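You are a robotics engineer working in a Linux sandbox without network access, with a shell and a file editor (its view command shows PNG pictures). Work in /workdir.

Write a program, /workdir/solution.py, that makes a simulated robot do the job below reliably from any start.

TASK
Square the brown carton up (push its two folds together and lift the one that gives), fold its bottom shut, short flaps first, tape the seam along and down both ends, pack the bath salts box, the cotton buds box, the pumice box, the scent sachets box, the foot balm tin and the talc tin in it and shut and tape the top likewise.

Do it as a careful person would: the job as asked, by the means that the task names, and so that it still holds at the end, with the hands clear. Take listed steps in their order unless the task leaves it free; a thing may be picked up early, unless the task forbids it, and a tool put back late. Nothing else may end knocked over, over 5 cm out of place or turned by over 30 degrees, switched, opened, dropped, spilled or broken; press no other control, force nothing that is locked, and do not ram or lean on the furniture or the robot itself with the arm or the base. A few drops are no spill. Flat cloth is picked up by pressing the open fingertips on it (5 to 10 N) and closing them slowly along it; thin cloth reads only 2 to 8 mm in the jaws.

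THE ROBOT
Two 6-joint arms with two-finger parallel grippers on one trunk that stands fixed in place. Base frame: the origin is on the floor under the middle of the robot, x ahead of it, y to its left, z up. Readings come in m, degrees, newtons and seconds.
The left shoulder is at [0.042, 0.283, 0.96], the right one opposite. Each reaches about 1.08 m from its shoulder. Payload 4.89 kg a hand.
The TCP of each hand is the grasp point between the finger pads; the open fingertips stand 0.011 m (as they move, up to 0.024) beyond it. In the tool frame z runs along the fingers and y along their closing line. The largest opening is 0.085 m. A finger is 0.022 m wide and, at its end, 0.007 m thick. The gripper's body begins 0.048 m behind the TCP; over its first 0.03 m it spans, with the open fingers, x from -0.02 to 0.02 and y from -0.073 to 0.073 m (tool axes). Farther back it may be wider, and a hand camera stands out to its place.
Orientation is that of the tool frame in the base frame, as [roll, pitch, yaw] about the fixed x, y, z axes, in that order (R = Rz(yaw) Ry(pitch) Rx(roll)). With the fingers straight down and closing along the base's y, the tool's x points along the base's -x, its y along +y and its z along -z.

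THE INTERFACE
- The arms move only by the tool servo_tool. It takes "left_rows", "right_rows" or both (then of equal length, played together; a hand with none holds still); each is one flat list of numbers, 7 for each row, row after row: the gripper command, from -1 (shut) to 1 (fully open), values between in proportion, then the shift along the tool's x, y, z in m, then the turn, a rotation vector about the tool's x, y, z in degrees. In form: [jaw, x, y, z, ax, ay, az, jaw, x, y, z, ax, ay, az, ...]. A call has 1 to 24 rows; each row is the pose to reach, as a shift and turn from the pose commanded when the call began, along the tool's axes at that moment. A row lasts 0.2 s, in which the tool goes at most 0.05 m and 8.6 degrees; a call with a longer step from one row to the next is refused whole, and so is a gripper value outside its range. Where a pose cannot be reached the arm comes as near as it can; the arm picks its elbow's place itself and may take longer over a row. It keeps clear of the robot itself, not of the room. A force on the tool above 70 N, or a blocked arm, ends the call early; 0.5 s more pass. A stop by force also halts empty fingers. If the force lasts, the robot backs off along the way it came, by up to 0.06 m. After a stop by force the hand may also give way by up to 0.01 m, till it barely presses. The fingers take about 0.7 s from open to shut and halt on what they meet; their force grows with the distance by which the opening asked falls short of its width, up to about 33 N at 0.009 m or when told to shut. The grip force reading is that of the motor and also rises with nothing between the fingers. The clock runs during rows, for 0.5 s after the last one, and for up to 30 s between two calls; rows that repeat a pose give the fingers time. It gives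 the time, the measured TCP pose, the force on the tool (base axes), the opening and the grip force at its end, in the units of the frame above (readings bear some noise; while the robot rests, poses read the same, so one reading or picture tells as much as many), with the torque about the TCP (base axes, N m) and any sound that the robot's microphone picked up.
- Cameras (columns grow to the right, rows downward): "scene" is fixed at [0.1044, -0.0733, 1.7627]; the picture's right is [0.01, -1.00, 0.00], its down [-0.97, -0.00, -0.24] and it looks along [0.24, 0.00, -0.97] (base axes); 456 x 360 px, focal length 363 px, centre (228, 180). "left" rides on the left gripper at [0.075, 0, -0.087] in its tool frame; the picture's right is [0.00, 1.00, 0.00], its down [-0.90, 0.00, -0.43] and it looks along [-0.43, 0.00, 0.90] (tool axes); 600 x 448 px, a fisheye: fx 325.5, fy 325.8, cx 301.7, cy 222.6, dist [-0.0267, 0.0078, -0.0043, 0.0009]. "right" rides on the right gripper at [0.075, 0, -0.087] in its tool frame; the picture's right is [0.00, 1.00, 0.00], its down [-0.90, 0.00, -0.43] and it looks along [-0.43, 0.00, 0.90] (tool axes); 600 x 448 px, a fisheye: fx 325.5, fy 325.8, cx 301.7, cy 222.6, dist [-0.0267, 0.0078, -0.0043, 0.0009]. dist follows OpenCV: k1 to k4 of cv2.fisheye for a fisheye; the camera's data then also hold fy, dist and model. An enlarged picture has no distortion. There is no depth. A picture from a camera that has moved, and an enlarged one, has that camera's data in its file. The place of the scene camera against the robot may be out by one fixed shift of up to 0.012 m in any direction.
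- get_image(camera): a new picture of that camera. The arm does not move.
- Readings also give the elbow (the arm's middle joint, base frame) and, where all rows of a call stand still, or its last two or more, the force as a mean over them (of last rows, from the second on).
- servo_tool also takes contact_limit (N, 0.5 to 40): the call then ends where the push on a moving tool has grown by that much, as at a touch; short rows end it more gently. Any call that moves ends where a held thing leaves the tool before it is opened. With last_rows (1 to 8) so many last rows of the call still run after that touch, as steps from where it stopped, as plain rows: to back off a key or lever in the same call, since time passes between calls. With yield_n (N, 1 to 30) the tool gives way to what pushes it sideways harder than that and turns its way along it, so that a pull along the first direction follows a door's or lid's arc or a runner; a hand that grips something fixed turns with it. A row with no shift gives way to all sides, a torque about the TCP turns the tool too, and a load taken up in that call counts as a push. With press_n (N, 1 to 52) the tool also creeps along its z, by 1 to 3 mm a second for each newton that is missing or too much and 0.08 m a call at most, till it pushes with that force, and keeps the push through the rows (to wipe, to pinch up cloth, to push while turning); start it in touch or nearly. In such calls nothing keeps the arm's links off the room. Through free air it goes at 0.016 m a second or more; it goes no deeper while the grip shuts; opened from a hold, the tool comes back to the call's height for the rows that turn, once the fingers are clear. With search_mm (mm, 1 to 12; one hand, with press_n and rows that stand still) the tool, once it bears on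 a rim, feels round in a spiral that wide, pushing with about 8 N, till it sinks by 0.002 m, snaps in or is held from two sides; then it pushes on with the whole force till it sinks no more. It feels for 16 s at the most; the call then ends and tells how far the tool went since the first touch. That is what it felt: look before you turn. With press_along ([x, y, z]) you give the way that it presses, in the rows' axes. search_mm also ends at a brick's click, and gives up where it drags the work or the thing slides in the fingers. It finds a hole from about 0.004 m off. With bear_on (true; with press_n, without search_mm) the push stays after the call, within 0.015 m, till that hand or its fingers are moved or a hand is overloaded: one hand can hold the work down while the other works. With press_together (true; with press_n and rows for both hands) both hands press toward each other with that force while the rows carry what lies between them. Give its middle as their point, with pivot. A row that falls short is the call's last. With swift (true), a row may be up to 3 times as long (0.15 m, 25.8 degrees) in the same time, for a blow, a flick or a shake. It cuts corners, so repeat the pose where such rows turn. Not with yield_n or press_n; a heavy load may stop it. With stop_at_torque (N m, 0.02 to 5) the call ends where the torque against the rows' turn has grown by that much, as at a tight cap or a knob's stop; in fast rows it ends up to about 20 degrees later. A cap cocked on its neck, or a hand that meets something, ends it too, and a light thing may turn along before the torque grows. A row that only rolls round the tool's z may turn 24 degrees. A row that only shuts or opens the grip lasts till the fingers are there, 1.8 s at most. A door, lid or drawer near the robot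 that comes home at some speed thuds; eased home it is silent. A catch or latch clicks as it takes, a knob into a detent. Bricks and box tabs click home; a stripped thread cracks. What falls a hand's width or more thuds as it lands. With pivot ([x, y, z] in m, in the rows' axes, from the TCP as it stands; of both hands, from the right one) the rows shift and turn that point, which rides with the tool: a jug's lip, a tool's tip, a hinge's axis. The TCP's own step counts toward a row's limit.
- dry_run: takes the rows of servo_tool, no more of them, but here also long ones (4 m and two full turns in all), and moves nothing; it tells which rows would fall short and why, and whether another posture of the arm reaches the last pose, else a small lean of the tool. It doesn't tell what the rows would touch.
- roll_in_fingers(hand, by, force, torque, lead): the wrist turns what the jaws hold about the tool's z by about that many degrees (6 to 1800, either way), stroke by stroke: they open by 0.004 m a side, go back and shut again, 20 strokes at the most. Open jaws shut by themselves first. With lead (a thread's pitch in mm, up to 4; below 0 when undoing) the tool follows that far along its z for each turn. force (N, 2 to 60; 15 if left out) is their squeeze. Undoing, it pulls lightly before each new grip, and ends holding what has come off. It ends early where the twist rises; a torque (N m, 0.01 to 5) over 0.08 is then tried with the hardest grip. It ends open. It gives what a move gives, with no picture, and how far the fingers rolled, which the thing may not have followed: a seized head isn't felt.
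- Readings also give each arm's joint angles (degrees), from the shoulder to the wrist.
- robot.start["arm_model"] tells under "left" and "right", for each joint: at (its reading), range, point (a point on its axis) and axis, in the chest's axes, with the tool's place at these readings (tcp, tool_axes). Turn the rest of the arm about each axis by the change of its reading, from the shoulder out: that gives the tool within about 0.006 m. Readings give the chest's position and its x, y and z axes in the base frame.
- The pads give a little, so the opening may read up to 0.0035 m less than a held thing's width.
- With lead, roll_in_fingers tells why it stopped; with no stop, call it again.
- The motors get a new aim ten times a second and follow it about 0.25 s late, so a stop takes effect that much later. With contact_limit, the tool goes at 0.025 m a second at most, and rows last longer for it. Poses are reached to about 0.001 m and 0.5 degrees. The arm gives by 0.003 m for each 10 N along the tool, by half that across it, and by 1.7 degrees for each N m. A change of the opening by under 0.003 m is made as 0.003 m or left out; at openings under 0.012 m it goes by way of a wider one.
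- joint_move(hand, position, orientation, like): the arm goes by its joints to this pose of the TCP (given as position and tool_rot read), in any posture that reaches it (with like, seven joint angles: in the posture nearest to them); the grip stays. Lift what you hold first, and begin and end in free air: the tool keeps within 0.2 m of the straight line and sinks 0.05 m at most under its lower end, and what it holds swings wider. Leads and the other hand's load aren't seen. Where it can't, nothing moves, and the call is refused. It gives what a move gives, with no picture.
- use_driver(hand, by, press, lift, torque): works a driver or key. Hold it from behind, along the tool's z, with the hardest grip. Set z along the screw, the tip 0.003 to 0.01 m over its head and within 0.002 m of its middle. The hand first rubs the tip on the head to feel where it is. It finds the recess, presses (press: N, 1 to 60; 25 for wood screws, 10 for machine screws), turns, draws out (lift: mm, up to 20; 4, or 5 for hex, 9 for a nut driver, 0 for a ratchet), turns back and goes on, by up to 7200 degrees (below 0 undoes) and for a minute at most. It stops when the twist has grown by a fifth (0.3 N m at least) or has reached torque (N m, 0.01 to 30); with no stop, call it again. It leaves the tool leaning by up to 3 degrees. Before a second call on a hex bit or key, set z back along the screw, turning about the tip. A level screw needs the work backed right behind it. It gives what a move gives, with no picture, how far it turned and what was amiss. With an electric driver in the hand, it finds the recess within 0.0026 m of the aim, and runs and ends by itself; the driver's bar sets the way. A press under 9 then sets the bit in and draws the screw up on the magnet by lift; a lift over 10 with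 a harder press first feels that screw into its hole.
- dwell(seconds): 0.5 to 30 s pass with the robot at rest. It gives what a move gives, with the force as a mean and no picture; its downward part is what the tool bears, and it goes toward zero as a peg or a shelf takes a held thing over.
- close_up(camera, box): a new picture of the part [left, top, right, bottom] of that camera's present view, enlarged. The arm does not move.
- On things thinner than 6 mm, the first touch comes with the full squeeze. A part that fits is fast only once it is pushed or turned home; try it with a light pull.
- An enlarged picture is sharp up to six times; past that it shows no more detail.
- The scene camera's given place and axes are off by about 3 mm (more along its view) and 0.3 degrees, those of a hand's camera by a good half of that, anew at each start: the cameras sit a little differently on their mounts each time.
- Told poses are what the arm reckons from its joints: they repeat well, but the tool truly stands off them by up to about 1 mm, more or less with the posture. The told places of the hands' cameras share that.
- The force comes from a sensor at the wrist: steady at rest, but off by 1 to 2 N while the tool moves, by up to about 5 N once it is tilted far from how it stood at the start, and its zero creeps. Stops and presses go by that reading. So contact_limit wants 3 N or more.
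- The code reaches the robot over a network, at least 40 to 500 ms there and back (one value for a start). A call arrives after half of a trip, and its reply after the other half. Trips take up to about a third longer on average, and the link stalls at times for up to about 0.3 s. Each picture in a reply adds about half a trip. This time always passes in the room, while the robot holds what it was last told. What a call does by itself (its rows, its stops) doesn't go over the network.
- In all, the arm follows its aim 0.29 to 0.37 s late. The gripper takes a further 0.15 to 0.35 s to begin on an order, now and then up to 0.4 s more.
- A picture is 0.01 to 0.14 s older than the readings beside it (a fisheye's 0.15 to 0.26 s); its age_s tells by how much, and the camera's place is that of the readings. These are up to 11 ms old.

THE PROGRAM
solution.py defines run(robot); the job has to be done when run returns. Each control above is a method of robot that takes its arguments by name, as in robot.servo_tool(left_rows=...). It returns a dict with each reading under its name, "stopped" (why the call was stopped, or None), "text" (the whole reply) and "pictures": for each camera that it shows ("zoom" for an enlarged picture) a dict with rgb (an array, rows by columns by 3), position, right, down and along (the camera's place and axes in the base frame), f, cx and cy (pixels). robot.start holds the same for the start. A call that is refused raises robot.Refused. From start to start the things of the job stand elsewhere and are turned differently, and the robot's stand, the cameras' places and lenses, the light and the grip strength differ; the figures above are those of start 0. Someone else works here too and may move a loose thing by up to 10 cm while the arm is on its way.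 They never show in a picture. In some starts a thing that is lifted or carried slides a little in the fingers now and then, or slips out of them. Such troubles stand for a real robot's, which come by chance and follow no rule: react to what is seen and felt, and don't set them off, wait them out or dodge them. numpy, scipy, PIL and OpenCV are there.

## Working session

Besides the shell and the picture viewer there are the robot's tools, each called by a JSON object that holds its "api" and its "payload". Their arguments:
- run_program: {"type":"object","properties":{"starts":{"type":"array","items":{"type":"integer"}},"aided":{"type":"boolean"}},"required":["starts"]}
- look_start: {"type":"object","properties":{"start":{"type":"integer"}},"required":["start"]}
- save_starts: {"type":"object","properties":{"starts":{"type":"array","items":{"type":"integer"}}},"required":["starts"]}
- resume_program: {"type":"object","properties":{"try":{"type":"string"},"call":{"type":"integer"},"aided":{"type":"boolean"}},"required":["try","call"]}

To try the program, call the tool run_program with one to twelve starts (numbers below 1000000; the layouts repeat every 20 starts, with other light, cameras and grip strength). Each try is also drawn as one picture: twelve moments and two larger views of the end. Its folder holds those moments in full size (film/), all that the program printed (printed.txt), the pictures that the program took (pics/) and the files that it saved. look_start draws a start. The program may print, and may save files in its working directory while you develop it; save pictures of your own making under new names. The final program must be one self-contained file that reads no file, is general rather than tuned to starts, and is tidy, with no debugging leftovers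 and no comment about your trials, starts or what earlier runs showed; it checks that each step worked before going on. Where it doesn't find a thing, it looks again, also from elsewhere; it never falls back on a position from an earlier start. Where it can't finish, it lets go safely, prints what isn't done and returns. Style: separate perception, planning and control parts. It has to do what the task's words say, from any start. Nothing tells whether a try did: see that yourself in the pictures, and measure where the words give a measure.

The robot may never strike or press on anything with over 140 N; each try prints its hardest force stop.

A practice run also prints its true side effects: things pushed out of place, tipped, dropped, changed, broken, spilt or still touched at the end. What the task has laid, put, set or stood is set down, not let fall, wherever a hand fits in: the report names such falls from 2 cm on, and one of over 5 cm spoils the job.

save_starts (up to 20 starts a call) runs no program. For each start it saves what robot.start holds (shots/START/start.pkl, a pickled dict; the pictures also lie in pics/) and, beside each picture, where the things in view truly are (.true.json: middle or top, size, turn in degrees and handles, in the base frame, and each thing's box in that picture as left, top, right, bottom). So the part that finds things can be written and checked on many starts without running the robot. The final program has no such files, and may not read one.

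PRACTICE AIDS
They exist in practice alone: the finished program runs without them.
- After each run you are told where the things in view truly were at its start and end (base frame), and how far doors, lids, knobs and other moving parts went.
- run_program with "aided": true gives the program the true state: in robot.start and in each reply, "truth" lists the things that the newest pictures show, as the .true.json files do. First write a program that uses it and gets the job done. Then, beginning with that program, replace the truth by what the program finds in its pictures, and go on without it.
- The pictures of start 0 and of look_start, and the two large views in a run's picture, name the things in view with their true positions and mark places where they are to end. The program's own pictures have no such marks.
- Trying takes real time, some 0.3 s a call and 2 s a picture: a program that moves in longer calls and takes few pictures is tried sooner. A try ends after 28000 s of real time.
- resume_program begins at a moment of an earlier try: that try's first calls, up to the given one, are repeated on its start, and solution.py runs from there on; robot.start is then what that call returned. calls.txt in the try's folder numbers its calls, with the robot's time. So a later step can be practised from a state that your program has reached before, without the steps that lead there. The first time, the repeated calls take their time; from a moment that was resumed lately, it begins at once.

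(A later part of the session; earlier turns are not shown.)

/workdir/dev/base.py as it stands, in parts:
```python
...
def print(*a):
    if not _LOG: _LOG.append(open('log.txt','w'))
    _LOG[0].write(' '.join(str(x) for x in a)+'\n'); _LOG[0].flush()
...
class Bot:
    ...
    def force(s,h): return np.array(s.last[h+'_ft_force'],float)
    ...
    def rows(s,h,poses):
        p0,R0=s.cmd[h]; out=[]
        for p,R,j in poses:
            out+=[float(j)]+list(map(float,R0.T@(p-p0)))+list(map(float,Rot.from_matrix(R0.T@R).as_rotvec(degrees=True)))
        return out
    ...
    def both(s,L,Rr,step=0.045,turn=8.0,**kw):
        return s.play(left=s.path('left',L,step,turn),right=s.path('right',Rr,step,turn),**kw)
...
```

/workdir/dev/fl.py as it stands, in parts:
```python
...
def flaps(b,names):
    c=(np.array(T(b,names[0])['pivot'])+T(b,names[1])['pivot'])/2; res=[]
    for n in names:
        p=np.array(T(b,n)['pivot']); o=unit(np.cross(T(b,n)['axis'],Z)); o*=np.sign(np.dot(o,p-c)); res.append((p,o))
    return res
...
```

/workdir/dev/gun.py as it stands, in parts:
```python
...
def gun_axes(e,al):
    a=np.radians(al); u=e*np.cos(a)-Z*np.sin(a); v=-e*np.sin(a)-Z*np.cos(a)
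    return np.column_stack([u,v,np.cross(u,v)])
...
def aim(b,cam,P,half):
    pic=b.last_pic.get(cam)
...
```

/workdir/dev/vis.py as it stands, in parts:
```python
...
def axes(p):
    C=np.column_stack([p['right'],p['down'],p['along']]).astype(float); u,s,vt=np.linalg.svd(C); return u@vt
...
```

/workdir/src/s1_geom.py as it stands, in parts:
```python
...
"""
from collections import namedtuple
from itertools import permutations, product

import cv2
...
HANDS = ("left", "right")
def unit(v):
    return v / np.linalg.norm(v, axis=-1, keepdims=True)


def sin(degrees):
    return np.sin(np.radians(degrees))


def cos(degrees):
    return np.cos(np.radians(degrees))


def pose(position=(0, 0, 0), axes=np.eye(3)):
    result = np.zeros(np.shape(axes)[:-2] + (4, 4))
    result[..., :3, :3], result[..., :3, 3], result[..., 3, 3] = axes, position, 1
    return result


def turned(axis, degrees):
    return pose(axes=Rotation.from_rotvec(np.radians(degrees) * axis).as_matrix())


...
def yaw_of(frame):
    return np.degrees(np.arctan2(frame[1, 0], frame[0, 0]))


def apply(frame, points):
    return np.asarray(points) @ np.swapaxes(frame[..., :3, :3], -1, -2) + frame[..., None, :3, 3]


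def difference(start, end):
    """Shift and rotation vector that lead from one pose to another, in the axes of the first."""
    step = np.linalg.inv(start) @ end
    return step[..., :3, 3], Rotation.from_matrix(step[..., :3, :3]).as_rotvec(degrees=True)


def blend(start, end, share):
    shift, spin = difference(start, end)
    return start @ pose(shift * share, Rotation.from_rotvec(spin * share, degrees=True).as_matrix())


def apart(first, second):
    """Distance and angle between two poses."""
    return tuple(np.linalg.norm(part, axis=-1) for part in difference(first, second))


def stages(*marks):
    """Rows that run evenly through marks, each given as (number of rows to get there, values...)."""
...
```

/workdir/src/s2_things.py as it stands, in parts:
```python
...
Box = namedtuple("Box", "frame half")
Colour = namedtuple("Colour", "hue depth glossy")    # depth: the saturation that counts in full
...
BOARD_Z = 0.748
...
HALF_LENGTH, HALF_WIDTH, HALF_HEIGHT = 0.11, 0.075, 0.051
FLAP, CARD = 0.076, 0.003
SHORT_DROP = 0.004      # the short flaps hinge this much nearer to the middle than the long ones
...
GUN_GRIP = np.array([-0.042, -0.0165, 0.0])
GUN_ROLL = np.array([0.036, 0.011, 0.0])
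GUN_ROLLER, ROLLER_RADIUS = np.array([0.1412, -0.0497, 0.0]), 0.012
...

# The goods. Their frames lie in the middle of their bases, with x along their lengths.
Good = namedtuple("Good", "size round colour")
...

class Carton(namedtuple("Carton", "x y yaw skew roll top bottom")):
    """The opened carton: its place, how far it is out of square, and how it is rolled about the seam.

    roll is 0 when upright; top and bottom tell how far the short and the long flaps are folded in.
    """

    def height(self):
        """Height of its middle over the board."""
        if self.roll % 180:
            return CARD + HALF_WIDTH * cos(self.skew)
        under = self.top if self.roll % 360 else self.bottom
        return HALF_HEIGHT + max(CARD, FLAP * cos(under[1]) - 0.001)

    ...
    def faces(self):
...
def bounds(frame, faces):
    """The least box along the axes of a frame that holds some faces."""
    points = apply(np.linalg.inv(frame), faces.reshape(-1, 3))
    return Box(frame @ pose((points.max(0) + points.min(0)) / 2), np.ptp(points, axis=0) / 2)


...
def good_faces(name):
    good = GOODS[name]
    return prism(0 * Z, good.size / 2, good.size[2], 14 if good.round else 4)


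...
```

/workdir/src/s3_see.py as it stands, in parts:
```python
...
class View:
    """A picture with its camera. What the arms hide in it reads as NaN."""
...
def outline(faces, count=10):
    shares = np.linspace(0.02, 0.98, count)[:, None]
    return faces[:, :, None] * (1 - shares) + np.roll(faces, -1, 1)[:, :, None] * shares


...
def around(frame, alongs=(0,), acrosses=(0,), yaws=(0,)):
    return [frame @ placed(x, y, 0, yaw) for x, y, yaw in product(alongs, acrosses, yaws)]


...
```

```bash
cd /workdir && cp -r src tmp/src_v0 && python3 - <<'EOF'
import re
p='src/s1_geom.py'; s=open(p).read()
s=s.replace('''from collections import namedtuple
from itertools import permutations, product
''','''import re
from collections import namedtuple
from functools import lru_cache
from itertools import product
''')
open(p,'w').write(s)

p='src/s2_things.py'; s=open(p).read()
a=s.index('# The goods. Their frames'); b=s.index('class Carton(')
s=s[:a]+'''# The goods, in the order of packing. Their frames lie in the middle of their bases, with x along
# their lengths. A hand fits into the carton only along its centre line, so they go there in three
# stacks; place tells how far from the carton's middle.
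Good = namedtuple("Good", "size round colour place")
GOODS = {
    "bath salts box": Good(np.array([0.078, 0.050, 0.036]), False, Colour(277, 0.11, True), -0.064),
    "cotton buds box": Good(np.array([0.072, 0.046, 0.032]), False, Colour(176, 0.14, True), 0.0665),
    "pumice box": Good(np.array([0.070, 0.044, 0.028]), False, Colour(33, 0.22, True), -0.064),
    "scent sachets box": Good(np.array([0.064, 0.048, 0.030]), False, Colour(352, 0.09, True), 0.0665),
    "foot balm tin": Good(np.array([0.050, 0.050, 0.030]), True, Colour(118, 0.15, True), 0.0025),
    "talc tin": Good(np.array([0.044, 0.044, 0.038]), True, Colour(213, 0.15, True), 0.0025),
}


'''+s[b:]
open(p,'w').write(s)
EOF
cat > src/s4_arm.py <<'EOF'
# ======================================================================================
# Planning: the arms and what they must keep clear of
# ======================================================================================

SIDE = {"left": 1.0, "right": -1.0}
SHOULDER = {hand: np.array([0.06, 0.42 * side, 0.96]) for hand, side in SIDE.items()}
UPPER_ARM, FOREARM, WRIST_OFFSET, WRIST, HAND_LENGTH = 0.425, 0.3922, 0.1337, 0.100, 0.242
JOINT_LOW = np.array([-165.0, -90, 12, -62, -168, -172])
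JOINT_HIGH = np.array([165.0, 108, 160, 269, 168, 172])
LEAST_SWING = 10        # nearer to zero the wrist locks
MOST_OPEN = 0.085
LINK_MARGIN = 0.008     # the robot halts by itself before its links meet
TRUNK = [Box(pose((-0.12, 0, 0.4)), np.array([0.3, 0.7, 0.405])),       # deck
         Box(pose((-0.063, 0, 1.3)), np.array([0.035, 0.035, 0.5])),    # mast
         Box(pose((0, 0, 1.8)), np.array([0.2, 0.2, 0.1]))]             # scene camera


def finger_length(opening):
    """How far the fingertips stand beyond the TCP."""
    return np.interp(opening, [0, 0.0425, 0.051, 0.06, 0.073, MOST_OPEN], [0.0235, 0.0215, 0.0206, 0.0187, 0.0155, 0.011])


def forward(hand, joints):
    """Tool poses for rows of six joint angles, and the links as (start, end, radius, balls)."""
    side = SIDE[hand]
    pan, lift, elbow, pitch, swing, roll = np.moveaxis(joints, -1, 0)[..., None]
    out, across = X * cos(pan) - side * Y * sin(pan), Y * cos(pan) + side * X * sin(pan)
    upper, fore, wrist = (out * sin(a) + Z * cos(a) for a in (lift, lift + elbow, lift + elbow - pitch + 90))
    inward = -side * across
    shoulder = SHOULDER[hand] + 0 * out
    knee = shoulder + UPPER_ARM * upper
    wrist1 = knee + FOREARM * fore
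    wrist2 = wrist1 + WRIST_OFFSET * inward
    wrist3 = wrist2 + WRIST * wrist
    z = inward * cos(swing) + np.cross(across, wrist) * sin(swing)
    x = side * np.cross(z, wrist) * sin(roll) - wrist * cos(roll)
    links = (
        (shoulder, shoulder + 0.158 * inward, 0.06, 5),
        (shoulder + 0.138 * inward, shoulder + 0.138 * inward + 0.4 * upper, 0.05, 12),
        (knee + 0.027 * inward, knee + 0.147 * inward, 0.055, 4),
        (knee + 0.007 * inward + 0.01 * fore, wrist1 + 0.007 * inward, 0.039, 14),
        (wrist1 - 0.013 * inward, wrist1 + 0.127 * inward, 0.041, 6),
        (wrist2 - 0.01 * wrist, wrist2 + 0.11 * wrist, 0.041, 5),
        (wrist3 - 0.02 * z, wrist3 + 0.06 * z, 0.041, 4),
    )
    return pose(wrist3 + HAND_LENGTH * z, np.stack([x, np.cross(z, x), z], -1)), links


def inverse(hand, tools, bend=1):
    """Joint angles for tool poses, with the elbow up and the wrist bent either way; NaN if out of reach."""
    side, x, z = SIDE[hand], tools[..., :3, 0], tools[..., :3, 2]

    def dot(a, b):
        return (a * b).sum(-1)

    centre = tools[..., :3, 3] - HAND_LENGTH * z - SHOULDER[hand]
    with np.errstate(invalid="ignore", divide="ignore"):
        heading = np.arctan2(centre[..., 1], centre[..., 0])
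        heading = heading + side * np.arcsin(WRIST_OFFSET / np.linalg.norm(centre[..., :2], axis=-1))
        out = X * np.cos(heading)[..., None] + Y * np.sin(heading)[..., None]
        across = np.cross(Z, out)
        wrist = np.expand_dims(bend, -1) * unit(np.cross(z, across))
        reach, rise = dot(centre - WRIST * wrist, out), (centre - WRIST * wrist)[..., 2]
        elbow = np.arccos((reach ** 2 + rise ** 2 - UPPER_ARM ** 2 - FOREARM ** 2) / (2 * UPPER_ARM * FOREARM))
        lift = np.arctan2(reach, rise) - np.arctan2(FOREARM * np.sin(elbow), UPPER_ARM + FOREARM * np.cos(elbow))
        pitch = lift + elbow + np.pi / 2 - np.arctan2(dot(wrist, out), wrist[..., 2])
        swing = bend * np.arccos(-side * dot(across, z))
        roll = np.arctan2(side * dot(np.cross(z, wrist), x), -dot(wrist, x))
        joints = np.degrees(np.stack([-side * heading, lift, elbow, pitch, swing, roll], -1))
        joints[..., 3] = (joints[..., 3] + 76.5) % 360 - 76.5
    return joints


def joint_room(joints):
    """What is left before a joint meets its limit; a degree counts as two millimetres."""
    return 0.002 * np.nan_to_num(np.minimum(joints - JOINT_LOW, JOINT_HIGH - joints).min(-1), nan=-90)


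@lru_cache(maxsize=None)
def hand_balls(opening):
    """Balls (x, y, z, radius in tool axes) that cover a hand; the last twelve are its fingers."""
    half, tip = opening / 2, finger_length(opening)
    knuckle = np.array([np.interp(opening, [0, 0.05], [0.054, 0.061]),
                        np.interp(opening, [0, 0.05, MOST_OPEN], [-0.066, -0.079, -0.089])])
    link = np.linspace(knuckle, (half + 0.023, tip - 0.051), 3)
    balls = [(0, 0, -0.16, 0.039), (0, 0, -0.125, 0.039), (0.08, 0, -0.1, 0.021), (0.052, 0, -0.117, 0.01),
             (-0.04, 0, -0.095, 0.018), (-0.04, 0, -0.112, 0.018), (0, 0.02, -0.078, 0.021), (0, -0.02, -0.078, 0.021)]
    balls += [(x, side * y, z, 0.008) for x in (-0.008, 0.008) for side in (1, -1) for y, z in link]
    balls += [(x, side * (half + y), tip - back, r) for x in (-0.005, 0.005) for side in (1, -1)
              for y, back, r in ((0.0065, 0.034, 0.007), (0.0065, 0.019, 0.007), (0.004, 0.005, 0.005))]
    return np.array(balls)


def carried(frames, balls):
    points = apply(frames, balls[..., :3])
    return np.concatenate([points, np.broadcast_to(balls[..., 3:], points.shape[:-1] + (1,))], -1)


def box_gap(balls, boxes):
    """Least gap between a set of balls and some boxes, for each row of balls."""
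    gap = np.full(balls.shape[:-2], np.inf)
    for box in boxes:
        over = np.abs(apply(np.linalg.inv(box.frame), balls[..., :3])) - box.half
        distance = np.linalg.norm(np.maximum(over, 0), axis=-1) + np.minimum(over.max(-1), 0)
        gap = np.minimum(gap, (distance - balls[..., 3]).min(-1, initial=np.inf))
    return gap


def ball_gap(first, second):
    """Least gap between two sets of balls, for each row of them."""
    first, second = np.float32(first), np.float32(second)
    a, b = first[..., :3], second[..., :3]
    square = (a * a).sum(-1)[..., None] + (b * b).sum(-1)[..., None, :] - 2 * a @ np.swapaxes(b, -1, -2)
    return (np.sqrt(np.maximum(square, 0)) - first[..., 3:] - second[..., None, :, 3]).min((-1, -2))


class Arm:
    """One arm in a number of postures, as balls. A load is given as balls in the tool's axes."""

    def __init__(self, hand, joints, openings, load=None):
        self.joints = joints
        tools, links = forward(hand, np.nan_to_num(joints))
        self.links = np.concatenate([
            np.insert(np.moveaxis(np.linspace(start, end, count), 0, -2), 3, radius + LINK_MARGIN, -1)
            for start, end, radius, count in links], -2)
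        self.end = carried(tools, np.array([hand_balls(round(opening, 3)) for opening in np.ravel(openings).tolist()]))
        self.body = np.concatenate([self.links, self.end[:, :-12]], -2)
        if load is not None:
            self.end = np.concatenate([self.end, carried(tools, load)], -2)
        self.balls = np.concatenate([self.links, self.end], -2)

    def own_room(self):
        """Clearance from its joints' limits, from itself and from the trunk."""
        return np.minimum.reduce([
            joint_room(self.joints),
            ball_gap(self.end, self.links[:, :35]) + LINK_MARGIN,
            ball_gap(self.links[:, 35:], self.links[:, :13]),
            box_gap(self.balls[:, 17:], TRUNK)])


def level_room(balls):
    """Clearance from the level of the board."""
    return (balls[..., 2] - balls[..., 3]).min(-1) - BOARD_Z


def behind(board):
    """The space behind the board, where the leaflet leans: it is left alone."""
    return [Box(board @ pose((0.2425, 0, 0.1245)) @ turned(Y, 27) @ pose(0.04 * X), np.array([0.04, 0.46, 0.149])),
            Box(board @ pose((0.38, 0, 0.122)), np.array([0.07, 0.46, 0.135]))]


EOF
cat > src/s5_moves.py <<'EOF'
# ======================================================================================
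# Planning: the hand poses of each step, in the frame of the thing worked on
# ======================================================================================

Key = namedtuple("Key", "tool opening")

# One way to do a step. phases is a list of lists of rows; a row gives a Key for one hand or both.
# bends tells for each hand which way its wrist is bent, load what the left hand holds.
Option = namedtuple("Option", "phases bends style load", defaults=(None, None))
UNBENT = {"left": 1, "right": 1}


def fingertips(point, back, camera_side, opening):
    """The hand with the middle of its fingertips at point, its wrist toward back."""
    z = -unit(back)
    x = unit(camera_side - z * (camera_side @ z))
    return Key(pose(point - z * finger_length(opening), np.column_stack([x, np.cross(z, x), z])), opening)


def leaning(out, angle):
    """The upright leant toward a level direction, and that direction dipped by as much."""
    return Z * cos(angle) + out * sin(angle), out * cos(angle) - Z * sin(angle)


def moved(key, shift=0 * Z, opening=None):
    return Key(pose(shift) @ key.tool, key.opening if opening is None else opening)


def raised(row, height):
    return {hand: moved(key, height * Z) for hand, key in row.items()}


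def within(frame, rows):
    return [{hand: Key(frame @ key.tool, key.opening) for hand, key in row.items()} for row in rows]


# ---- The flat carton

CREASE = np.array([HALF_WIDTH - HALF_LENGTH, 0, CARD])      # between the two lower panels

# The angles of the long and the short lower panel to the board, and the squeeze on each fold.
# The creases spring back, so the carton is bent well past square.
SQUARING = stages((0, 2, 0, 0.0035), (4, 10, 0, 0.003), (6, 22, 0, 0.001), (4, 30, 5, 0.001), (5, 33, 20, 0.001),
                  (7, 35, 40, 0.001), (4, 38, 52, 0.001), (6, 42, 68, 0.001), (6, 45, 85, 0.001), (2, 46, 89, 0.001))
LOWERING = stages((0, 46, 89, 0.001), (7, 38, 70, 0.001), (9, 20, 70, 0.001), (7, 6, 72, 0.001), (2, 3, 66, 0))


def drag_options(shift):
    """One hand pressed on the flat carton slides it: ready, touch, slide, leave."""
    options = []
    for hand, camera in product(HANDS, (X, -X)):
        start = fingertips(CREASE + 2 * CARD * Z, Z, camera, 0.051)
        keys = moved(start, 0.04 * Z), start, moved(start, shift), moved(start, shift + 0.04 * Z)
        options.append(Option([[{hand: key}] for key in keys], {hand: 1}))
    return options


def squaring_option(hands):
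    """The first hand takes the fold that gives: ready, beside, push, lift, lower, leave."""
    def row(long_angle, short_angle, squeeze):
        giving = CREASE + 2 * HALF_LENGTH * (X * cos(long_angle) + Z * sin(long_angle))
        other = CREASE + 2 * HALF_WIDTH * (Z * sin(short_angle) - X * cos(short_angle))
        outward = unit(giving - other) * (CARD * sin((long_angle + short_angle) / 2) - squeeze)
        keys = []
        for fold, end, angle, below in ((giving + outward, X, short_angle, 0.0025), (other - outward, -X, long_angle, 0.0015)):
            back, out = leaning(end, max(0.0, angle - 70))
            keys.append(fingertips(fold + 0.011 * out - below * back, back, out, 0.051))
        return dict(zip(hands, keys))

    beside, lowered = row(0.3, 0, -0.011), row(*LOWERING[-1])
    leave = [{hand: moved(lowered[hand], (out, 0, up)) for hand, (out, up) in zip(hands, shifts)}
             for shifts in (((0.015, 0), (-0.04, 0)), ((0.015, 0.06), (-0.06, 0.01)), ((0.015, 0.15), (-0.06, 0.06)))]
    return Option([[raised(beside, 0.06)], [beside], [row(0.3, 0, SQUARING[0][2])],
                   [row(*values) for values in SQUARING], [row(*values) for values in LOWERING], leave], UNBENT)


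# ---- Carrying and turning the carton

def carrying(start, end, share, lift=0.0):
    """The carton's frame on its way between two resting places, which may lie a quarter roll apart."""
    first, last, roll = start.frame(), end.frame(), end.roll - start.roll
    frame = blend(first, last, share)
    if roll:
        frame[2, 3] = BOARD_Z + start.height() * cos(90 * share) + end.height() * sin(90 * share)
    return pose(lift * Z) @ frame @ turned(X, roll * share)


def clasp(style, gap):
    """Both hands on the middles of the end walls, in the carton's frame."""
    roll, *cameras = style
    row = {}
    for hand, camera in zip(HANDS, cameras):
        out = -SIDE[hand] * X
        back, under = (turned(X, roll)[:3, :3] @ way for way in leaning(out, 38 if camera > 0 else 48))
        row[hand] = fingertips(out * (HALF_LENGTH + CARD + gap) + 0.011 * under, back, camera * under, 0.055)
    return row


def carry_option(start, end, style, squeeze=0.0025, count=2):
    """In the base frame: ready, beside, clasp, carry in a number of rows, set down, leave."""
    def at(share, gap, lift=0.0):
        return within(carrying(start, end, share, lift), [clasp(style, gap)])

    carry = [at(share, -squeeze, 0.006)[0] for share in np.linspace(0, 1, count + 1)]
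    return Option([at(0, 0.04, 0.06), at(0, 0.035), at(0, -squeeze), carry, at(1, -squeeze),
                   at(1, 0.035) + at(1, 0.05, 0.06)], UNBENT, style)


def carry_options(start, end):
    rolls = (start.roll - end.roll) / 2 + np.array([0, -15, 15] if end.roll != start.roll else [0, -25, 25, -50, 50])
    return [carry_option(start, end, style) for style in product(rolls, (1, -1), (1, -1))]


# ---- The flaps. These poses are given in the carton's mouth frame.

def flap_axes(out, angle):
    """The direction from a flap's crease to its edge, and that of its outer face."""
    return leaning(out, -angle)


def short_flaps_option(skew, deepest):
    """Both hands square the carton by its short flaps and fold them: ready, beside, fold, leave."""
    def row(angle, gap=0.0, turn=0.0):
        keys = {}
        for hand in HANDS:
            end = -SIDE[hand] * X
            out = turned(Z, turn)[:3, :3] @ end
            (along, normal), (back, side) = flap_axes(out, angle), leaning(out, 25)
            point = end * HALF_LENGTH - SHORT_DROP * Z + 0.062 * along + normal * (CARD / 2 + gap + 0.011 * abs(side @ normal))
            keys[hand] = fingertips(point, back, side, 0.0595)
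        return keys

    fold = stages((0, 0, 0.01, skew), (2, 0, 0, skew), (3, 3, 0, skew), (4, 6, 0, 0), (round(deepest / 5), deepest, 0, 0))
    leave = [row(angle) for angle in np.arange(deepest, 55, -10)] + [raised(row(55, 0.01), 0.06)]
    return Option([[raised(row(0, 0.025, skew), 0.05)], [row(0, 0.025, skew)], [row(*values) for values in fold], leave], UNBENT)


def long_flaps_option(pincher, first, keep_camera, push_camera, bend):
    """One hand keeps the short flaps down while the other folds a long flap by its end; the first
    then pushes the second long flap and presses both: ready, keep, pinch, fold, cross over, push,
    let go, press, leave.
    """
    keeper, end = HANDS[pincher == "left"], -SIDE[pincher] * X

    def keep(height):
        return {keeper: fingertips(-0.022 * first * Y + height * Z, Z, keep_camera * Y, MOST_OPEN)}

    def pinch(angle, away=0.0, opening=0.0):
        along, normal = flap_axes(first * Y, angle)
        back = along * cos(60) + end * sin(60)
        centre = first * HALF_WIDTH * Y + normal * CARD / 2 + 0.061 * along + 0.103 * end + away * back
        return {pincher: fingertips(centre - finger_length(opening) * back, back, end, opening)}

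    def push(angle, gap=0.0, up=0.0):
        along, normal = flap_axes(-first * Y, angle)
        point = -first * (HALF_WIDTH - 0.02) * Y + 0.055 * along + normal * (CARD + gap) + up * Z - 0.01 * end
        return {keeper: fingertips(point, Z, push_camera * X, 0.04)}

    above, over = keep(0.1)[keeper], push(0, 0.015, 0.045)[keeper]
    cross = [{keeper: Key(blend(above.tool, over.tool, share), over.opening)} for share in (0.5, 1)]
    return Option([
        [{**keep(0.1), **pinch(0, 0.07, 0.04)}],
        [{**keep(0.04), **pinch(0, 0, 0.04)}, keep(-0.007)],
        [pinch(0)],
        [pinch(angle) for angle in range(5, 71, 5)],
        [keep(0.1)] + cross + [push(0, 0.015)],
        [push(0, 0.007)] + [push(angle) for angle in range(0, 71, 5)],
        [pinch(70, 0, 0.013)] * 3 + [pinch(70, 0.07, 0.013)],
        [push(angle) for angle in (75, 80, 85, 88, 90)],
        [push(90, 0, 0.08)]], {pincher: bend, keeper: 1}, (pincher, keeper))


LONG_FLAPS_OPTIONS = [long_flaps_option(*style) for style in product(HANDS, *[(1, -1)] * 4)]


# ---- The tape. Strokes run from the right hand's end to the left hand's; these poses are given in
# the mouth frame turned round, so that x runs with the stroke.

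STROKE = turned(Z, 180)
STROKE_BEND = -1
WALL_AT, TOP_AT = HALF_LENGTH + CARD + ROLLER_RADIUS, CARD + ROLLER_RADIUS    # the roller's middle in touch
LEG, HAND_OVER, TOP_END = 0.056, -0.055, 0.106
START_SLOPE, TOP_SLOPE, END_SLOPE = 48, 75, 153
GIVE_ALONG, GIVE_ACROSS = 0.0003, 0.002    # m/N at the roller, along and across its line to the grip
GUN_BALLS = np.array([(x, GUN_GRIP[1], 0, 0.017) for x in np.linspace(-0.14, -0.04, 5)]
                     + [(*(GUN_ROLL + 0.028 * (X * cos(a) + Y * sin(a))), 0.032) for a in range(0, 360, 60)]
                     + [(0.1, -0.03, 0, 0.03), (0.128, -0.04, 0, 0.029)])

# Round a corner the roller goes unpressed, as it would catch in the creases: along, height, slope.
FIRST_CORNER = stages((0, -WALL_AT - 0.002, -0.003, START_SLOPE), (2, -WALL_AT, 0.008, 56), (2, 0.007 - WALL_AT, 0.016, 65),
                      (2, -0.108, TOP_AT + 0.002, TOP_SLOPE))
SECOND_CORNER = stages((0, 0.108, TOP_AT + 0.002, 78), (4, 0.119, TOP_AT, 105), (4, WALL_AT + 0.003, 0.005, 130),
                       (4, WALL_AT + 0.003, -0.008, END_SLOPE))
TEARING = stages((0, WALL_AT + 0.005, -LEG, END_SLOPE), (4, WALL_AT + 0.03, -LEG, 135), (5, WALL_AT + 0.08, 0.03, 125))


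def gun_in_hand(lean):
    """The gun's frame in the axes of a hand that took its handle, leaning toward the handle's end."""
    back, side = leaning(-X, lean)
    return np.linalg.inv(fingertips(GUN_GRIP - finger_length(0) * back, back, side, 0).tool)


def gun_option(in_hand, bend):
    """In the gun's frame: ready, at the handle, lifted."""
    key = Key(np.linalg.inv(in_hand), 0.055)
    return Option([[{"left": moved(key, height * Z)}] for height in (0.07, 0, 0.07)], {"left": bend}, in_hand)


def rolling(in_hand, along, height, slope, push=0 * Z):
    """The left hand with the gun's roller at a place on the seam's plane, pushing with a force.

    slope is the angle by which the gun points below the direction of the stroke.
    """
    x, y = X * cos(slope) - Z * sin(slope), -X * sin(slope) - Z * cos(slope)
    gun = pose(X * along + Z * height, np.column_stack([x, y, np.cross(x, y)])) @ pose(-GUN_ROLLER)
    return {"left": Key(pose(gun_give(slope) @ push) @ gun @ np.linalg.inv(in_hand), 0.0)}


def gun_give(slope):
    """How far the hand must go past the touch for each newton of push."""
    lever = turned(Y, slope + 90 - np.degrees(np.arctan2(*(GUN_ROLLER - GUN_GRIP)[:2])) - 2 * 9.6 * 0)[:3, 0]
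    return GIVE_ACROSS * np.eye(3) + (GIVE_ALONG - GIVE_ACROSS) * np.outer(lever, lever)


def holding(along, across, heading, lean, camera, opening):
    """The right hand with its fingertips on the shut flaps."""
    back, side = leaning(X * cos(heading) + Y * sin(heading), lean)
    return fingertips(np.array([along, across, CARD + 0.011 * sin(lean)]), back, camera * side, opening)


def taping_parts(in_hand):
    """Options for the gun's whole way, for the hand that holds both flaps down at first, and for
    the hand that holds the carton from beside the tape once that keeps them shut.
    """
    def gun(*places):
        return [rolling(in_hand, *place) for place in places]

    def helped(keys, rows):
        clear = [key for key in keys if box_gap(carried(key.tool, hand_balls(key.opening)[:-12]), [shut]) > 0.008]
        return [Option([[{**rows[0], "right": moved(key, 0.07 * Z)}], [{"right": key}]] + [[row] for row in rows[1:]],
                       {"left": STROKE_BEND, "right": bend}, key, load) for key in clear for bend in (1, -1)]

    load, shut = carried(in_hand, GUN_BALLS), Box(pose(-0.1 * Z), np.array([HALF_LENGTH + CARD, HALF_WIDTH + CARD, 0.1 + CARD]))
    before = gun((-WALL_AT - 0.03, -LEG, START_SLOPE), FIRST_CORNER[0], FIRST_CORNER[-1], (HAND_OVER, TOP_AT, TOP_SLOPE))
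    after = before[-1:] + gun((0.03, TOP_AT, TOP_SLOPE), *SECOND_CORNER[::4], TEARING[0], TEARING[-1])
    holders = [holding(0.05, 0, heading, lean, camera, 0.08)
               for heading, lean, camera in product((0, -25, -45, -135), (0, 20, 35), (1, -1))]
    braces = [holding(along, -0.055, heading, lean, camera, 0.021)
              for along, heading, lean, camera in product((-0.04, 0.03), (-60, -90, -120), (35, 50, 65), (1, -1))]
    return ([Option([[row] for row in before + after], {"left": STROKE_BEND}, None, load)],
            helped(holders, before), helped(braces, after))


# ---- The goods

def good_box(name, frame):
    return bounds(frame, apply(frame, good_faces(name)))


def good_grip(name, lean, camera):
    """A hand round a good's width, in the good's frame."""
    back, side = leaning(X, lean)
    return fingertips((0.008 + 0.011 * abs(sin(lean))) * Z, back, camera * side, GOODS[name].size[1])


def pick_option(name, hand, grip, yaw):
    """In the good's frame: ready, round it, lifted."""
    key = Key(turned(Z, yaw) @ grip.tool, grip.opening + 0.018)
    return Option([[{hand: moved(key, height * Z)}] for height in (0.07, 0, 0.07)], {hand: 1}, grip)


def place_options(name, hand, level):
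    """In the carton's frame, onto something at a level: ready, set down, leave."""
    walls = [Box(pose(side * (half + 0.05) * axis + FLAP / 2 * Z), (0.15, 0.15, HALF_HEIGHT + FLAP / 2) - 0.1 * axis)
             for side in (1, -1) for half, axis in ((HALF_LENGTH, X), (HALF_WIDTH, Y))]
    heights = np.linspace(HALF_HEIGHT + FLAP + 0.03, level, 6)
    options = []
    for lean, camera in product(range(-36, 37, 12), (1, -1)):
        grip = good_grip(name, lean, camera)
        keys = [moved(grip, (GOODS[name].place, 0, height)) for height in heights]
        if box_gap(carried(np.array([key.tool for key in keys]), hand_balls(0.055)), walls).min() > 0.004:
            options.append(Option([[{hand: key}] for key in (keys[0], keys[-1], keys[0])], {hand: 1}, grip))
    return options


EOF
python3 - <<'EOF'
p='/workdir/src/s5_moves.py'; s=open(p).read()
s=s.replace('''    lever = turned(Y, slope + 90 - np.degrees(np.arctan2(*(GUN_ROLLER - GUN_GRIP)[:2])) - 2 * 9.6 * 0)[:3, 0]
''','''    lever = gun_axes(slope) @ unit(GUN_ROLLER - GUN_GRIP)
''')
s=s.replace('''def rolling(in_hand, along, height, slope, push=0 * Z):
    """The left hand with the gun's roller at a place on the seam's plane, pushing with a force.

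    slope is the angle by which the gun points below the direction of the stroke.
    """
    x, y = X * cos(slope) - Z * sin(slope), -X * sin(slope) - Z * cos(slope)
    gun = pose(X * along + Z * height, np.column_stack([x, y, np.cross(x, y)])) @ pose(-GUN_ROLLER)
''','''def gun_axes(slope):
    """slope is the angle by which the gun points below the direction of the stroke."""
    return np.column_stack([X * cos(slope) - Z * sin(slope), -X * sin(slope) - Z * cos(slope), Y])


def rolling(in_hand, along, height, slope, push=0 * Z):
    """The left hand with the gun's roller at a place on the seam's plane, pushing with a force."""
    gun = pose(X * along + Z * height, gun_axes(slope)) @ pose(-GUN_ROLLER)
''')
open(p,'w').write(s)
import numpy as np
x=np.array([np.cos(1),0,-np.sin(1)]);y=np.array([-np.sin(1),0,-np.cos(1)]);print(np.cross(x,y))
EOF
```

```text
[0. 1. 0.]
```

```bash
cd /workdir && cat > src/s6_plan.py <<'EOF'
# ======================================================================================
# Planning: choosing among options, places and routes
# ======================================================================================

PLENTY, ENOUGH = 0.025, 0.008      # clearances


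class Setback(Exception):
    """Something did not go as planned."""


def samples(option):
    """The keys of each hand at up to three rows of each phase."""
    state, rows = {}, []
    for phase in option.phases:
        chosen = np.linspace(-1, len(phase) - 1, 4)[1:].round().clip(0)
        for index, row in enumerate(phase):
            state = {**state, **row}
            rows += [state] * (index in chosen)
    return {hand: [row[hand] for row in rows] for hand in option.bends}


def clearance(frames, options, boxes, own=None):
    """The least clearance of options (columns) that are carried out in some frames (rows).

    own is the box of the thing worked on, in those frames; the arms must keep off it, the hands not.
    """
    keys, load = [samples(option) for option in options], options[0].load
    room, joints, openings = np.full(len(frames) * len(options), PLENTY), {}, {}
    for hand in options[0].bends:
        tools = np.asarray(frames)[:, None, None] @ np.array([[key.tool for key in each[hand]] for each in keys])
        angles = inverse(hand, tools, np.array([[option.bends[hand]] for option in options])).reshape(len(room), -1, 6)
        leap = np.nan_to_num(np.abs(np.diff(angles, axis=1))).max((1, 2), initial=0)
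        swing = np.nan_to_num(np.abs(angles[..., 4])).min(-1)
        room = np.minimum.reduce([room, joint_room(angles).min(-1), 0.002 * (swing - LEAST_SWING), 0.002 * (140 - leap)])
        joints[hand] = angles
        openings[hand] = np.tile([[key.opening for key in each[hand]] for each in keys], (len(frames), 1))
    frames = np.repeat(frames, len(options), 0)
    for row in range(angles.shape[1]):
        alive = np.flatnonzero(room > 0)
        for part in (alive[first:first + 500] for first in range(0, len(alive), 500)):
            arms = [Arm(hand, joints[hand][part, row], openings[hand][part, row], load if hand == "left" else None) for hand in joints]
            gaps = [ball_gap(arms[0].balls, arms[1].balls)] if len(arms) > 1 else []
            for arm in arms:
                gaps += [arm.own_room(), level_room(arm.body), box_gap(arm.balls[:, 17:], boxes)]
                gaps += [box_gap(arm.links[:, 17:], [Box(frames[part] @ own.frame, own.half)])] if own else []
            room[part] = np.minimum.reduce([room[part]] + gaps)
    return room.reshape(-1, len(options))


def choose(frame, options, boxes, own=None):
    """The option with most clearance, the earliest among equals, and that clearance."""
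    room = np.array([clearance([frame], [option], boxes, own)[0, 0] for option in options])
    return options[np.argmax(room)], room.max()


# A step is a list of parts, each a list of options, in a frame that lies at offset from the carton's middle.
Step = namedtuple("Step", "offset parts boxes")
MOUTH = pose(HALF_HEIGHT * Z)


def solid(offset):
    """The carton with its flaps up, in the frame of a step."""
    return Box(np.linalg.inv(offset), np.array([HALF_LENGTH, HALF_WIDTH, HALF_HEIGHT + 0.03]))


def step_room(cartons, step):
    frames = np.array([carton.frame() @ step.offset for carton in cartons])
    room = np.full(len(frames), PLENTY)
    for options in step.parts:
        alive = np.flatnonzero(room > 0)
        if len(alive):
            room[alive] = np.minimum(room[alive], clearance(frames[alive], options, step.boxes, solid(step.offset)).max(-1))
    return room


def surface(faces):
    """Points all over some faces, as balls of no size."""
    edges = outline(faces, 7)
    points = np.linspace(edges[:, 0], edges[:, 2, ::-1], 5).reshape(-1, 3)
    return np.insert(points, 3, 0, -1)


def spots(carton, board, boxes):
    """The carton at those places on the board where it stands clear of other things."""
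    found = []
    for frame in around(board, np.arange(-0.09, 0.061, 0.03), np.arange(-0.12, 0.161, 0.04), range(-140, -59, 10)):
        spot = carton._replace(x=frame[0, 3], y=frame[1, 3], yaw=yaw_of(frame))
        balls = surface(spot.faces())
        foot = apply(np.linalg.inv(board), balls[balls[:, 2] < BOARD_Z + 0.01, :3])
        if (np.abs(foot[:, :2]) < BOARD_HALF).all() and box_gap(balls, boxes) > 0.015:
            found.append(spot)
    return found


def plan_carry(start, end, steps, board, boxes, least=0.0):
    """Where and how to carry the carton, so that it lies as end does and the coming steps have room.

    The first step must get more clearance than least. Gives the place and the option, or None.
    """
    places = spots(end, board, boxes)
    score = np.array([-0.004 * distance - 0.00002 * angle for distance, angle in (apart(start.frame(), place.frame()) for place in places)])
    room = np.full(len(places), PLENTY)
    for index, step in enumerate(steps):
        alive = np.flatnonzero(room > 0)
        if len(alive):
            room[alive] = np.minimum(room[alive], step_room([places[i] for i in alive], step))
        score += 0.7 ** index * (np.maximum(room, 0) + np.clip(room, 0, ENOUGH) + ENOUGH * (room > 0))
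        score[(room <= least) & (index == 0)] = -np.inf
    best, own = (-np.inf, None), surface(start.faces())
    own = carried(np.linalg.inv(start.frame()), own)
    for index in np.argsort(-score):
        if score[index] <= best[0]:
            break
        way = np.array([carrying(start, places[index], share) for share in (0.25, 0.5, 0.75)])
        if box_gap(carried(way, own), boxes).min() > 0.004:
            options = carry_options(start, places[index])
            room = clearance([pose()], options, boxes)[0]
            if room.max() > 0:
                worth = score[index] + 3 * (min(room.max(), 2 * ENOUGH) - 2 * ENOUGH)
                best = max(best, (worth, (places[index], options[np.argmax(room)].style)), key=lambda entry: entry[0])
    return best[1]


# ---- Viewpoints

CAMERA_IN_HAND = np.array([0.075, 0, -0.087])
CLEAR_SIGHT = turned(Y, -11)       # along its z the hand's camera looks past the fingers
SWEEP = np.array([0.012, 0.012, 0.010, 0.006, 0.005, 0.003])      # how far a degree of each joint moves the arm


def span(first, second):
    return np.linalg.norm((first - second) * SWEEP, axis=-1)


def viewpoint(hand, joints, target, distance, used, boxes, other):
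    """Joint angles near the given ones from which a hand sees a target, and not along used directions."""
    views = [(-back, turned(Z, heading)[:3, :3] @ side)
             for heading, lean in product(range(0, 360, 30), (15, 30, 45))
             for back in [leaning(X * cos(heading) + Y * sin(heading), lean)[0]] for side in (X, Y, -X, -Y)]
    sight, side = np.moveaxis(views, 1, 0)
    side = unit(side - sight * (side * sight).sum(-1, keepdims=True))
    tools = pose(target - distance * sight, np.stack([side, np.cross(sight, side), sight], -1)) @ CLEAR_SIGHT.T @ pose(-CAMERA_IN_HAND)
    angles, sight = np.concatenate([inverse(hand, tools, bend) for bend in (1, -1)]), np.tile(sight, (2, 1))
    arm = Arm(hand, angles, MOST_OPEN)
    room = np.minimum.reduce([arm.own_room(), box_gap(arm.balls, boxes), ball_gap(arm.balls, other.balls)])
    likeness = np.max(sight @ np.reshape(list(used) + [0 * Z], (-1, 3)).T, -1)
    cost = np.nan_to_num(span(angles, joints)) + 10 * np.maximum(likeness - cos(50), 0) + 100 * np.maximum(PLENTY - room, 0)
    cost[np.nan_to_num(np.abs(angles[:, 4])) < 2 * LEAST_SWING] = np.inf
    return angles[np.argmin(cost)], sight[np.argmin(cost)]


# ---- Routes

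class Router:
    """Finds a free way between two postures of both arms, each given as 2 x 6 joint angles."""

    def __init__(self, start, goal, openings, loads, boxes):
        self.ends, self.openings, self.loads, self.boxes = np.array([start, goal]), openings, loads, boxes
        self.at_ends = self.gaps(self.ends)

    def gaps(self, postures):
        arms = [Arm(hand, postures[:, i], self.openings[hand], self.loads[hand]) for i, hand in enumerate(HANDS)]
        gaps = [gap for arm in arms for gap in (arm.own_room(), box_gap(arm.balls, self.boxes), level_room(arm.balls))]
        return np.column_stack(gaps + [ball_gap(arms[0].balls, arms[1].balls)])

    def free(self, postures):
        """Near the ends, hardly more clearance is asked for than there is at the ends themselves."""
        away = span(postures[:, None], self.ends)
        away = np.concatenate([np.repeat(away, 3, -1), away.max(-1, keepdims=True)], -1)
        return (self.gaps(postures) > np.minimum(PLENTY, (self.at_ends - 0.003 + 0.12 * away).min(1))).all(-1)

    @staticmethod
    def line(first, second, step=0.02):
        return np.linspace(first, second, int(span(first, second).max() / step) + 2)[1:]

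    def advance(self, first, second):
        """The farthest free posture on the line toward second, and whether that is second itself."""
        line = self.line(first, second)
        count = np.argmin(np.append(self.free(line), False))
        return (second, True) if count == len(line) else (line[count - 2] if count > 1 else first, False)

    def route(self):
        """Grow a tree of ways from either end till they meet; then cut the corners."""
        random, trees = np.random.default_rng(0), [[[end]] for end in self.ends]
        spread = np.array([1, 1, 1, 2, 2, 2]) * (span(*self.ends) > 0)[:, None]
        target = self.ends[0]
        for attempt in range(600):
            chains = []
            for tree in trees if attempt % 2 == 0 else trees[::-1]:
                chain = min(tree, key=lambda known: span(known[-1], target).sum())
                target, met = self.advance(chain[-1], target)
                chains.append(chain + [target])
                tree.append(chains[-1])
            if met:
                first, second = chains[::1 - 2 * (attempt % 2)]
                return self.shortened(first + second[::-1], random)
            target = self.ends[0] + random.random() * (self.ends[1] - self.ends[0])
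            target = np.clip(target + random.normal(size=(2, 6)) * spread * random.uniform(3, 35), JOINT_LOW, JOINT_HIGH)
        raise Setback("there is no free way for the arms")

    def shortened(self, corners, random):
        path = np.concatenate([corners[:1]] + [self.line(*pair) for pair in zip(corners, corners[1:])])
        for _ in range(40 * (len(corners) > 5)):
            first, last = np.sort(random.integers(-len(path) // 4, len(path) * 5 // 4, 2).clip(0, len(path) - 1))
            line = self.line(path[first], path[last])
            if len(line) < last - first and self.free(line).all():
                path = np.concatenate([path[:first + 1], line, path[last + 1:]])
        return path


EOF
cat > src/s7_rig.py <<'EOF'
# ======================================================================================
# Control: the robot
# ======================================================================================

ROW_SHIFT, ROW_TURN, ROWS_A_CALL = 0.04, 8.0, 24
PARKED = np.array([-15.0, -12, 95, 83, 90, -15])       # joint angles: high up, beside the work


class Rig:
    """The robot's controls in terms of keys, with its latest readings."""

    def __init__(self, robot):
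        self.robot, self.reading, self.heard = robot, robot.start, set()
        self.loads = dict.fromkeys(HANDS)
        self.aim = {hand: Key(self.tool(hand), self.opening(hand)) for hand in HANDS}

    def tool(self, hand):
        return pose(self.reading[hand + "_position"], Rotation.from_euler("xyz", self.reading[hand + "_tool_rot"], degrees=True).as_matrix())

    def joints(self, hand):
        return np.delete(self.reading[hand + "_joint angles"], 2)

    def force(self, hand):
        return np.array(self.reading[hand + "_ft_force"])

    def opening(self, hand):
        return min(self.reading[hand + "_opening"], MOST_OPEN)

    def arm(self, hand):
        return Arm(hand, self.joints(hand)[None], self.opening(hand), self.loads[hand])

    def settle(self, *hands):
        """Take the poses as read for the commanded ones."""
        for hand in hands:
            self.aim[hand] = Key(self.tool(hand), self.aim[hand].opening)

    def send(self, rows, **limits):
        """One call. Gives why it ended early, if so."""
        numbers = {hand + "_rows": [float(value) for row in rows for value in (
            2 * row[hand].opening / MOST_OPEN - 1, *np.concatenate(difference(self.aim[hand].tool, row[hand].tool)))] for hand in rows[0]}
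        self.reading = self.robot.servo_tool(**numbers, **limits)
        self.heard.update(re.findall(r"rip|snap|thud", "".join(re.findall(r"heard:.*", self.reading["text"]))))
        self.aim.update(rows[-1])
        stop = self.reading["stopped"] or ("out of reach" if "hand out of reach" in self.reading["text"] else None)
        if stop:
            self.settle(*HANDS)
        return stop

    def paced(self, rows, step, rest):
        """Fill in rows so that none is longer than step, and add some at rest."""
        state = {hand: self.aim[hand] for hand in HANDS if any(hand in row for row in rows)}
        filled = []
        for row in rows:
            row = {**state, **row}
            count = max(max(np.divide(apart(state[hand].tool, row[hand].tool), (step, ROW_TURN))) for hand in row)
            filled += [{hand: Key(blend(state[hand].tool, row[hand].tool, share), row[hand].opening) for hand in row}
                       for share in np.linspace(0, 1, int(count) + 2)[1:]]
            state = row
        return filled + [state] * rest

    def play(self, rows, step=ROW_SHIFT, rest=0, touch=None):
        """Go through rows. With touch, end where the hands meet that force, and tell if they did."""
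        limits = {"contact_limit": touch} if touch else {}
        waiting = self.paced(rows, step, rest)
        while waiting:
            sent, waiting = waiting[:ROWS_A_CALL], waiting[ROWS_A_CALL:]
            stop = self.send(sent, **limits)
            if not stop:
                continue
            lost = re.search(r"row (\d+) \((\w+) hand\): the held thing left", stop)
            if lost and self.loads[lost[2]] is None:        # a hand that only pressed on something left it
                waiting = self.paced(sent[int(lost[1]) - 1:] + waiting, step, 0)
            elif touch and "changed" in stop:
                return True
            else:
                raise Setback(stop)
        return False

    def grip(self, hand, opening):
        self.play([{hand: moved(self.aim[hand], opening=opening)}], rest=3)

    def bear(self, hand, force):
        """Press down with a hand and leave it pressing; force is as the wrist reads it."""
        along = (self.aim[hand].tool[:3, :3].T @ -Z).tolist()
        self.send([{hand: self.aim[hand]}] * 12, press_n=float(force), press_along=along, bear_on=True)
        self.settle(hand)

    def back_off(self, hand, shift):
        """Take a hand out of touch."""
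        self.settle(hand)
        self.play([{hand: moved(self.aim[hand], shift)}], step=0.02, rest=2)
        self.settle(hand)

    def travel(self, goals, boxes, openings=None):
        """Go through free air to joint angles."""
        openings = {**{hand: self.aim[hand].opening for hand in HANDS}, **(openings or {})}
        widths = {hand: max(openings[hand], self.opening(hand)) for hand in HANDS}
        for _ in range(3):
            start = np.array([self.joints(hand) for hand in HANDS])
            goal = np.array([goals.get(hand, self.joints(hand)) for hand in HANDS])
            path = Router(start, goal, widths, self.loads, boxes).route()
            if self.follow(path, {hand: openings[hand] for hand in goals}):
                return self.settle(*goals)
        raise Setback("the arms do not follow their route")

    def follow(self, path, openings):
        """Run along a path of postures; tell whether the joints kept to it."""
        tools = {hand: forward(hand, path[:, HANDS.index(hand)])[0] for hand in openings}
        marks = [0]
        for index in range(1, len(path)):
            beyond = min(index + 1, len(path) - 1)
            lengths = [np.divide(apart(way[marks[-1]], way[beyond]), (ROW_SHIFT, ROW_TURN)).max() for way in tools.values()]
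            if index == beyond or max(lengths + [span(path[marks[-1]], path[beyond]).max() / 0.08]) > 1:
                marks.append(index)
        for first in range(1, len(marks), ROWS_A_CALL - 4):
            part = marks[first:first + ROWS_A_CALL - 4]
            rows = [{hand: Key(tools[hand][index], openings[hand]) for hand in tools} for index in part]
            self.play(rows, step=1.2 * ROW_SHIFT, rest=2 * (part[-1] == marks[-1]))
            if span(path[part[-1]], [self.joints(hand) for hand in HANDS]).max() > 0.06:
                return False
        return True

    def view(self, camera, board):
        picture = self.robot.get_image(camera=camera)["pictures"][camera]
        return View(picture, np.concatenate([self.arm(hand).balls[0] for hand in HANDS]), board)


EOF
```

```text
(no output)
```

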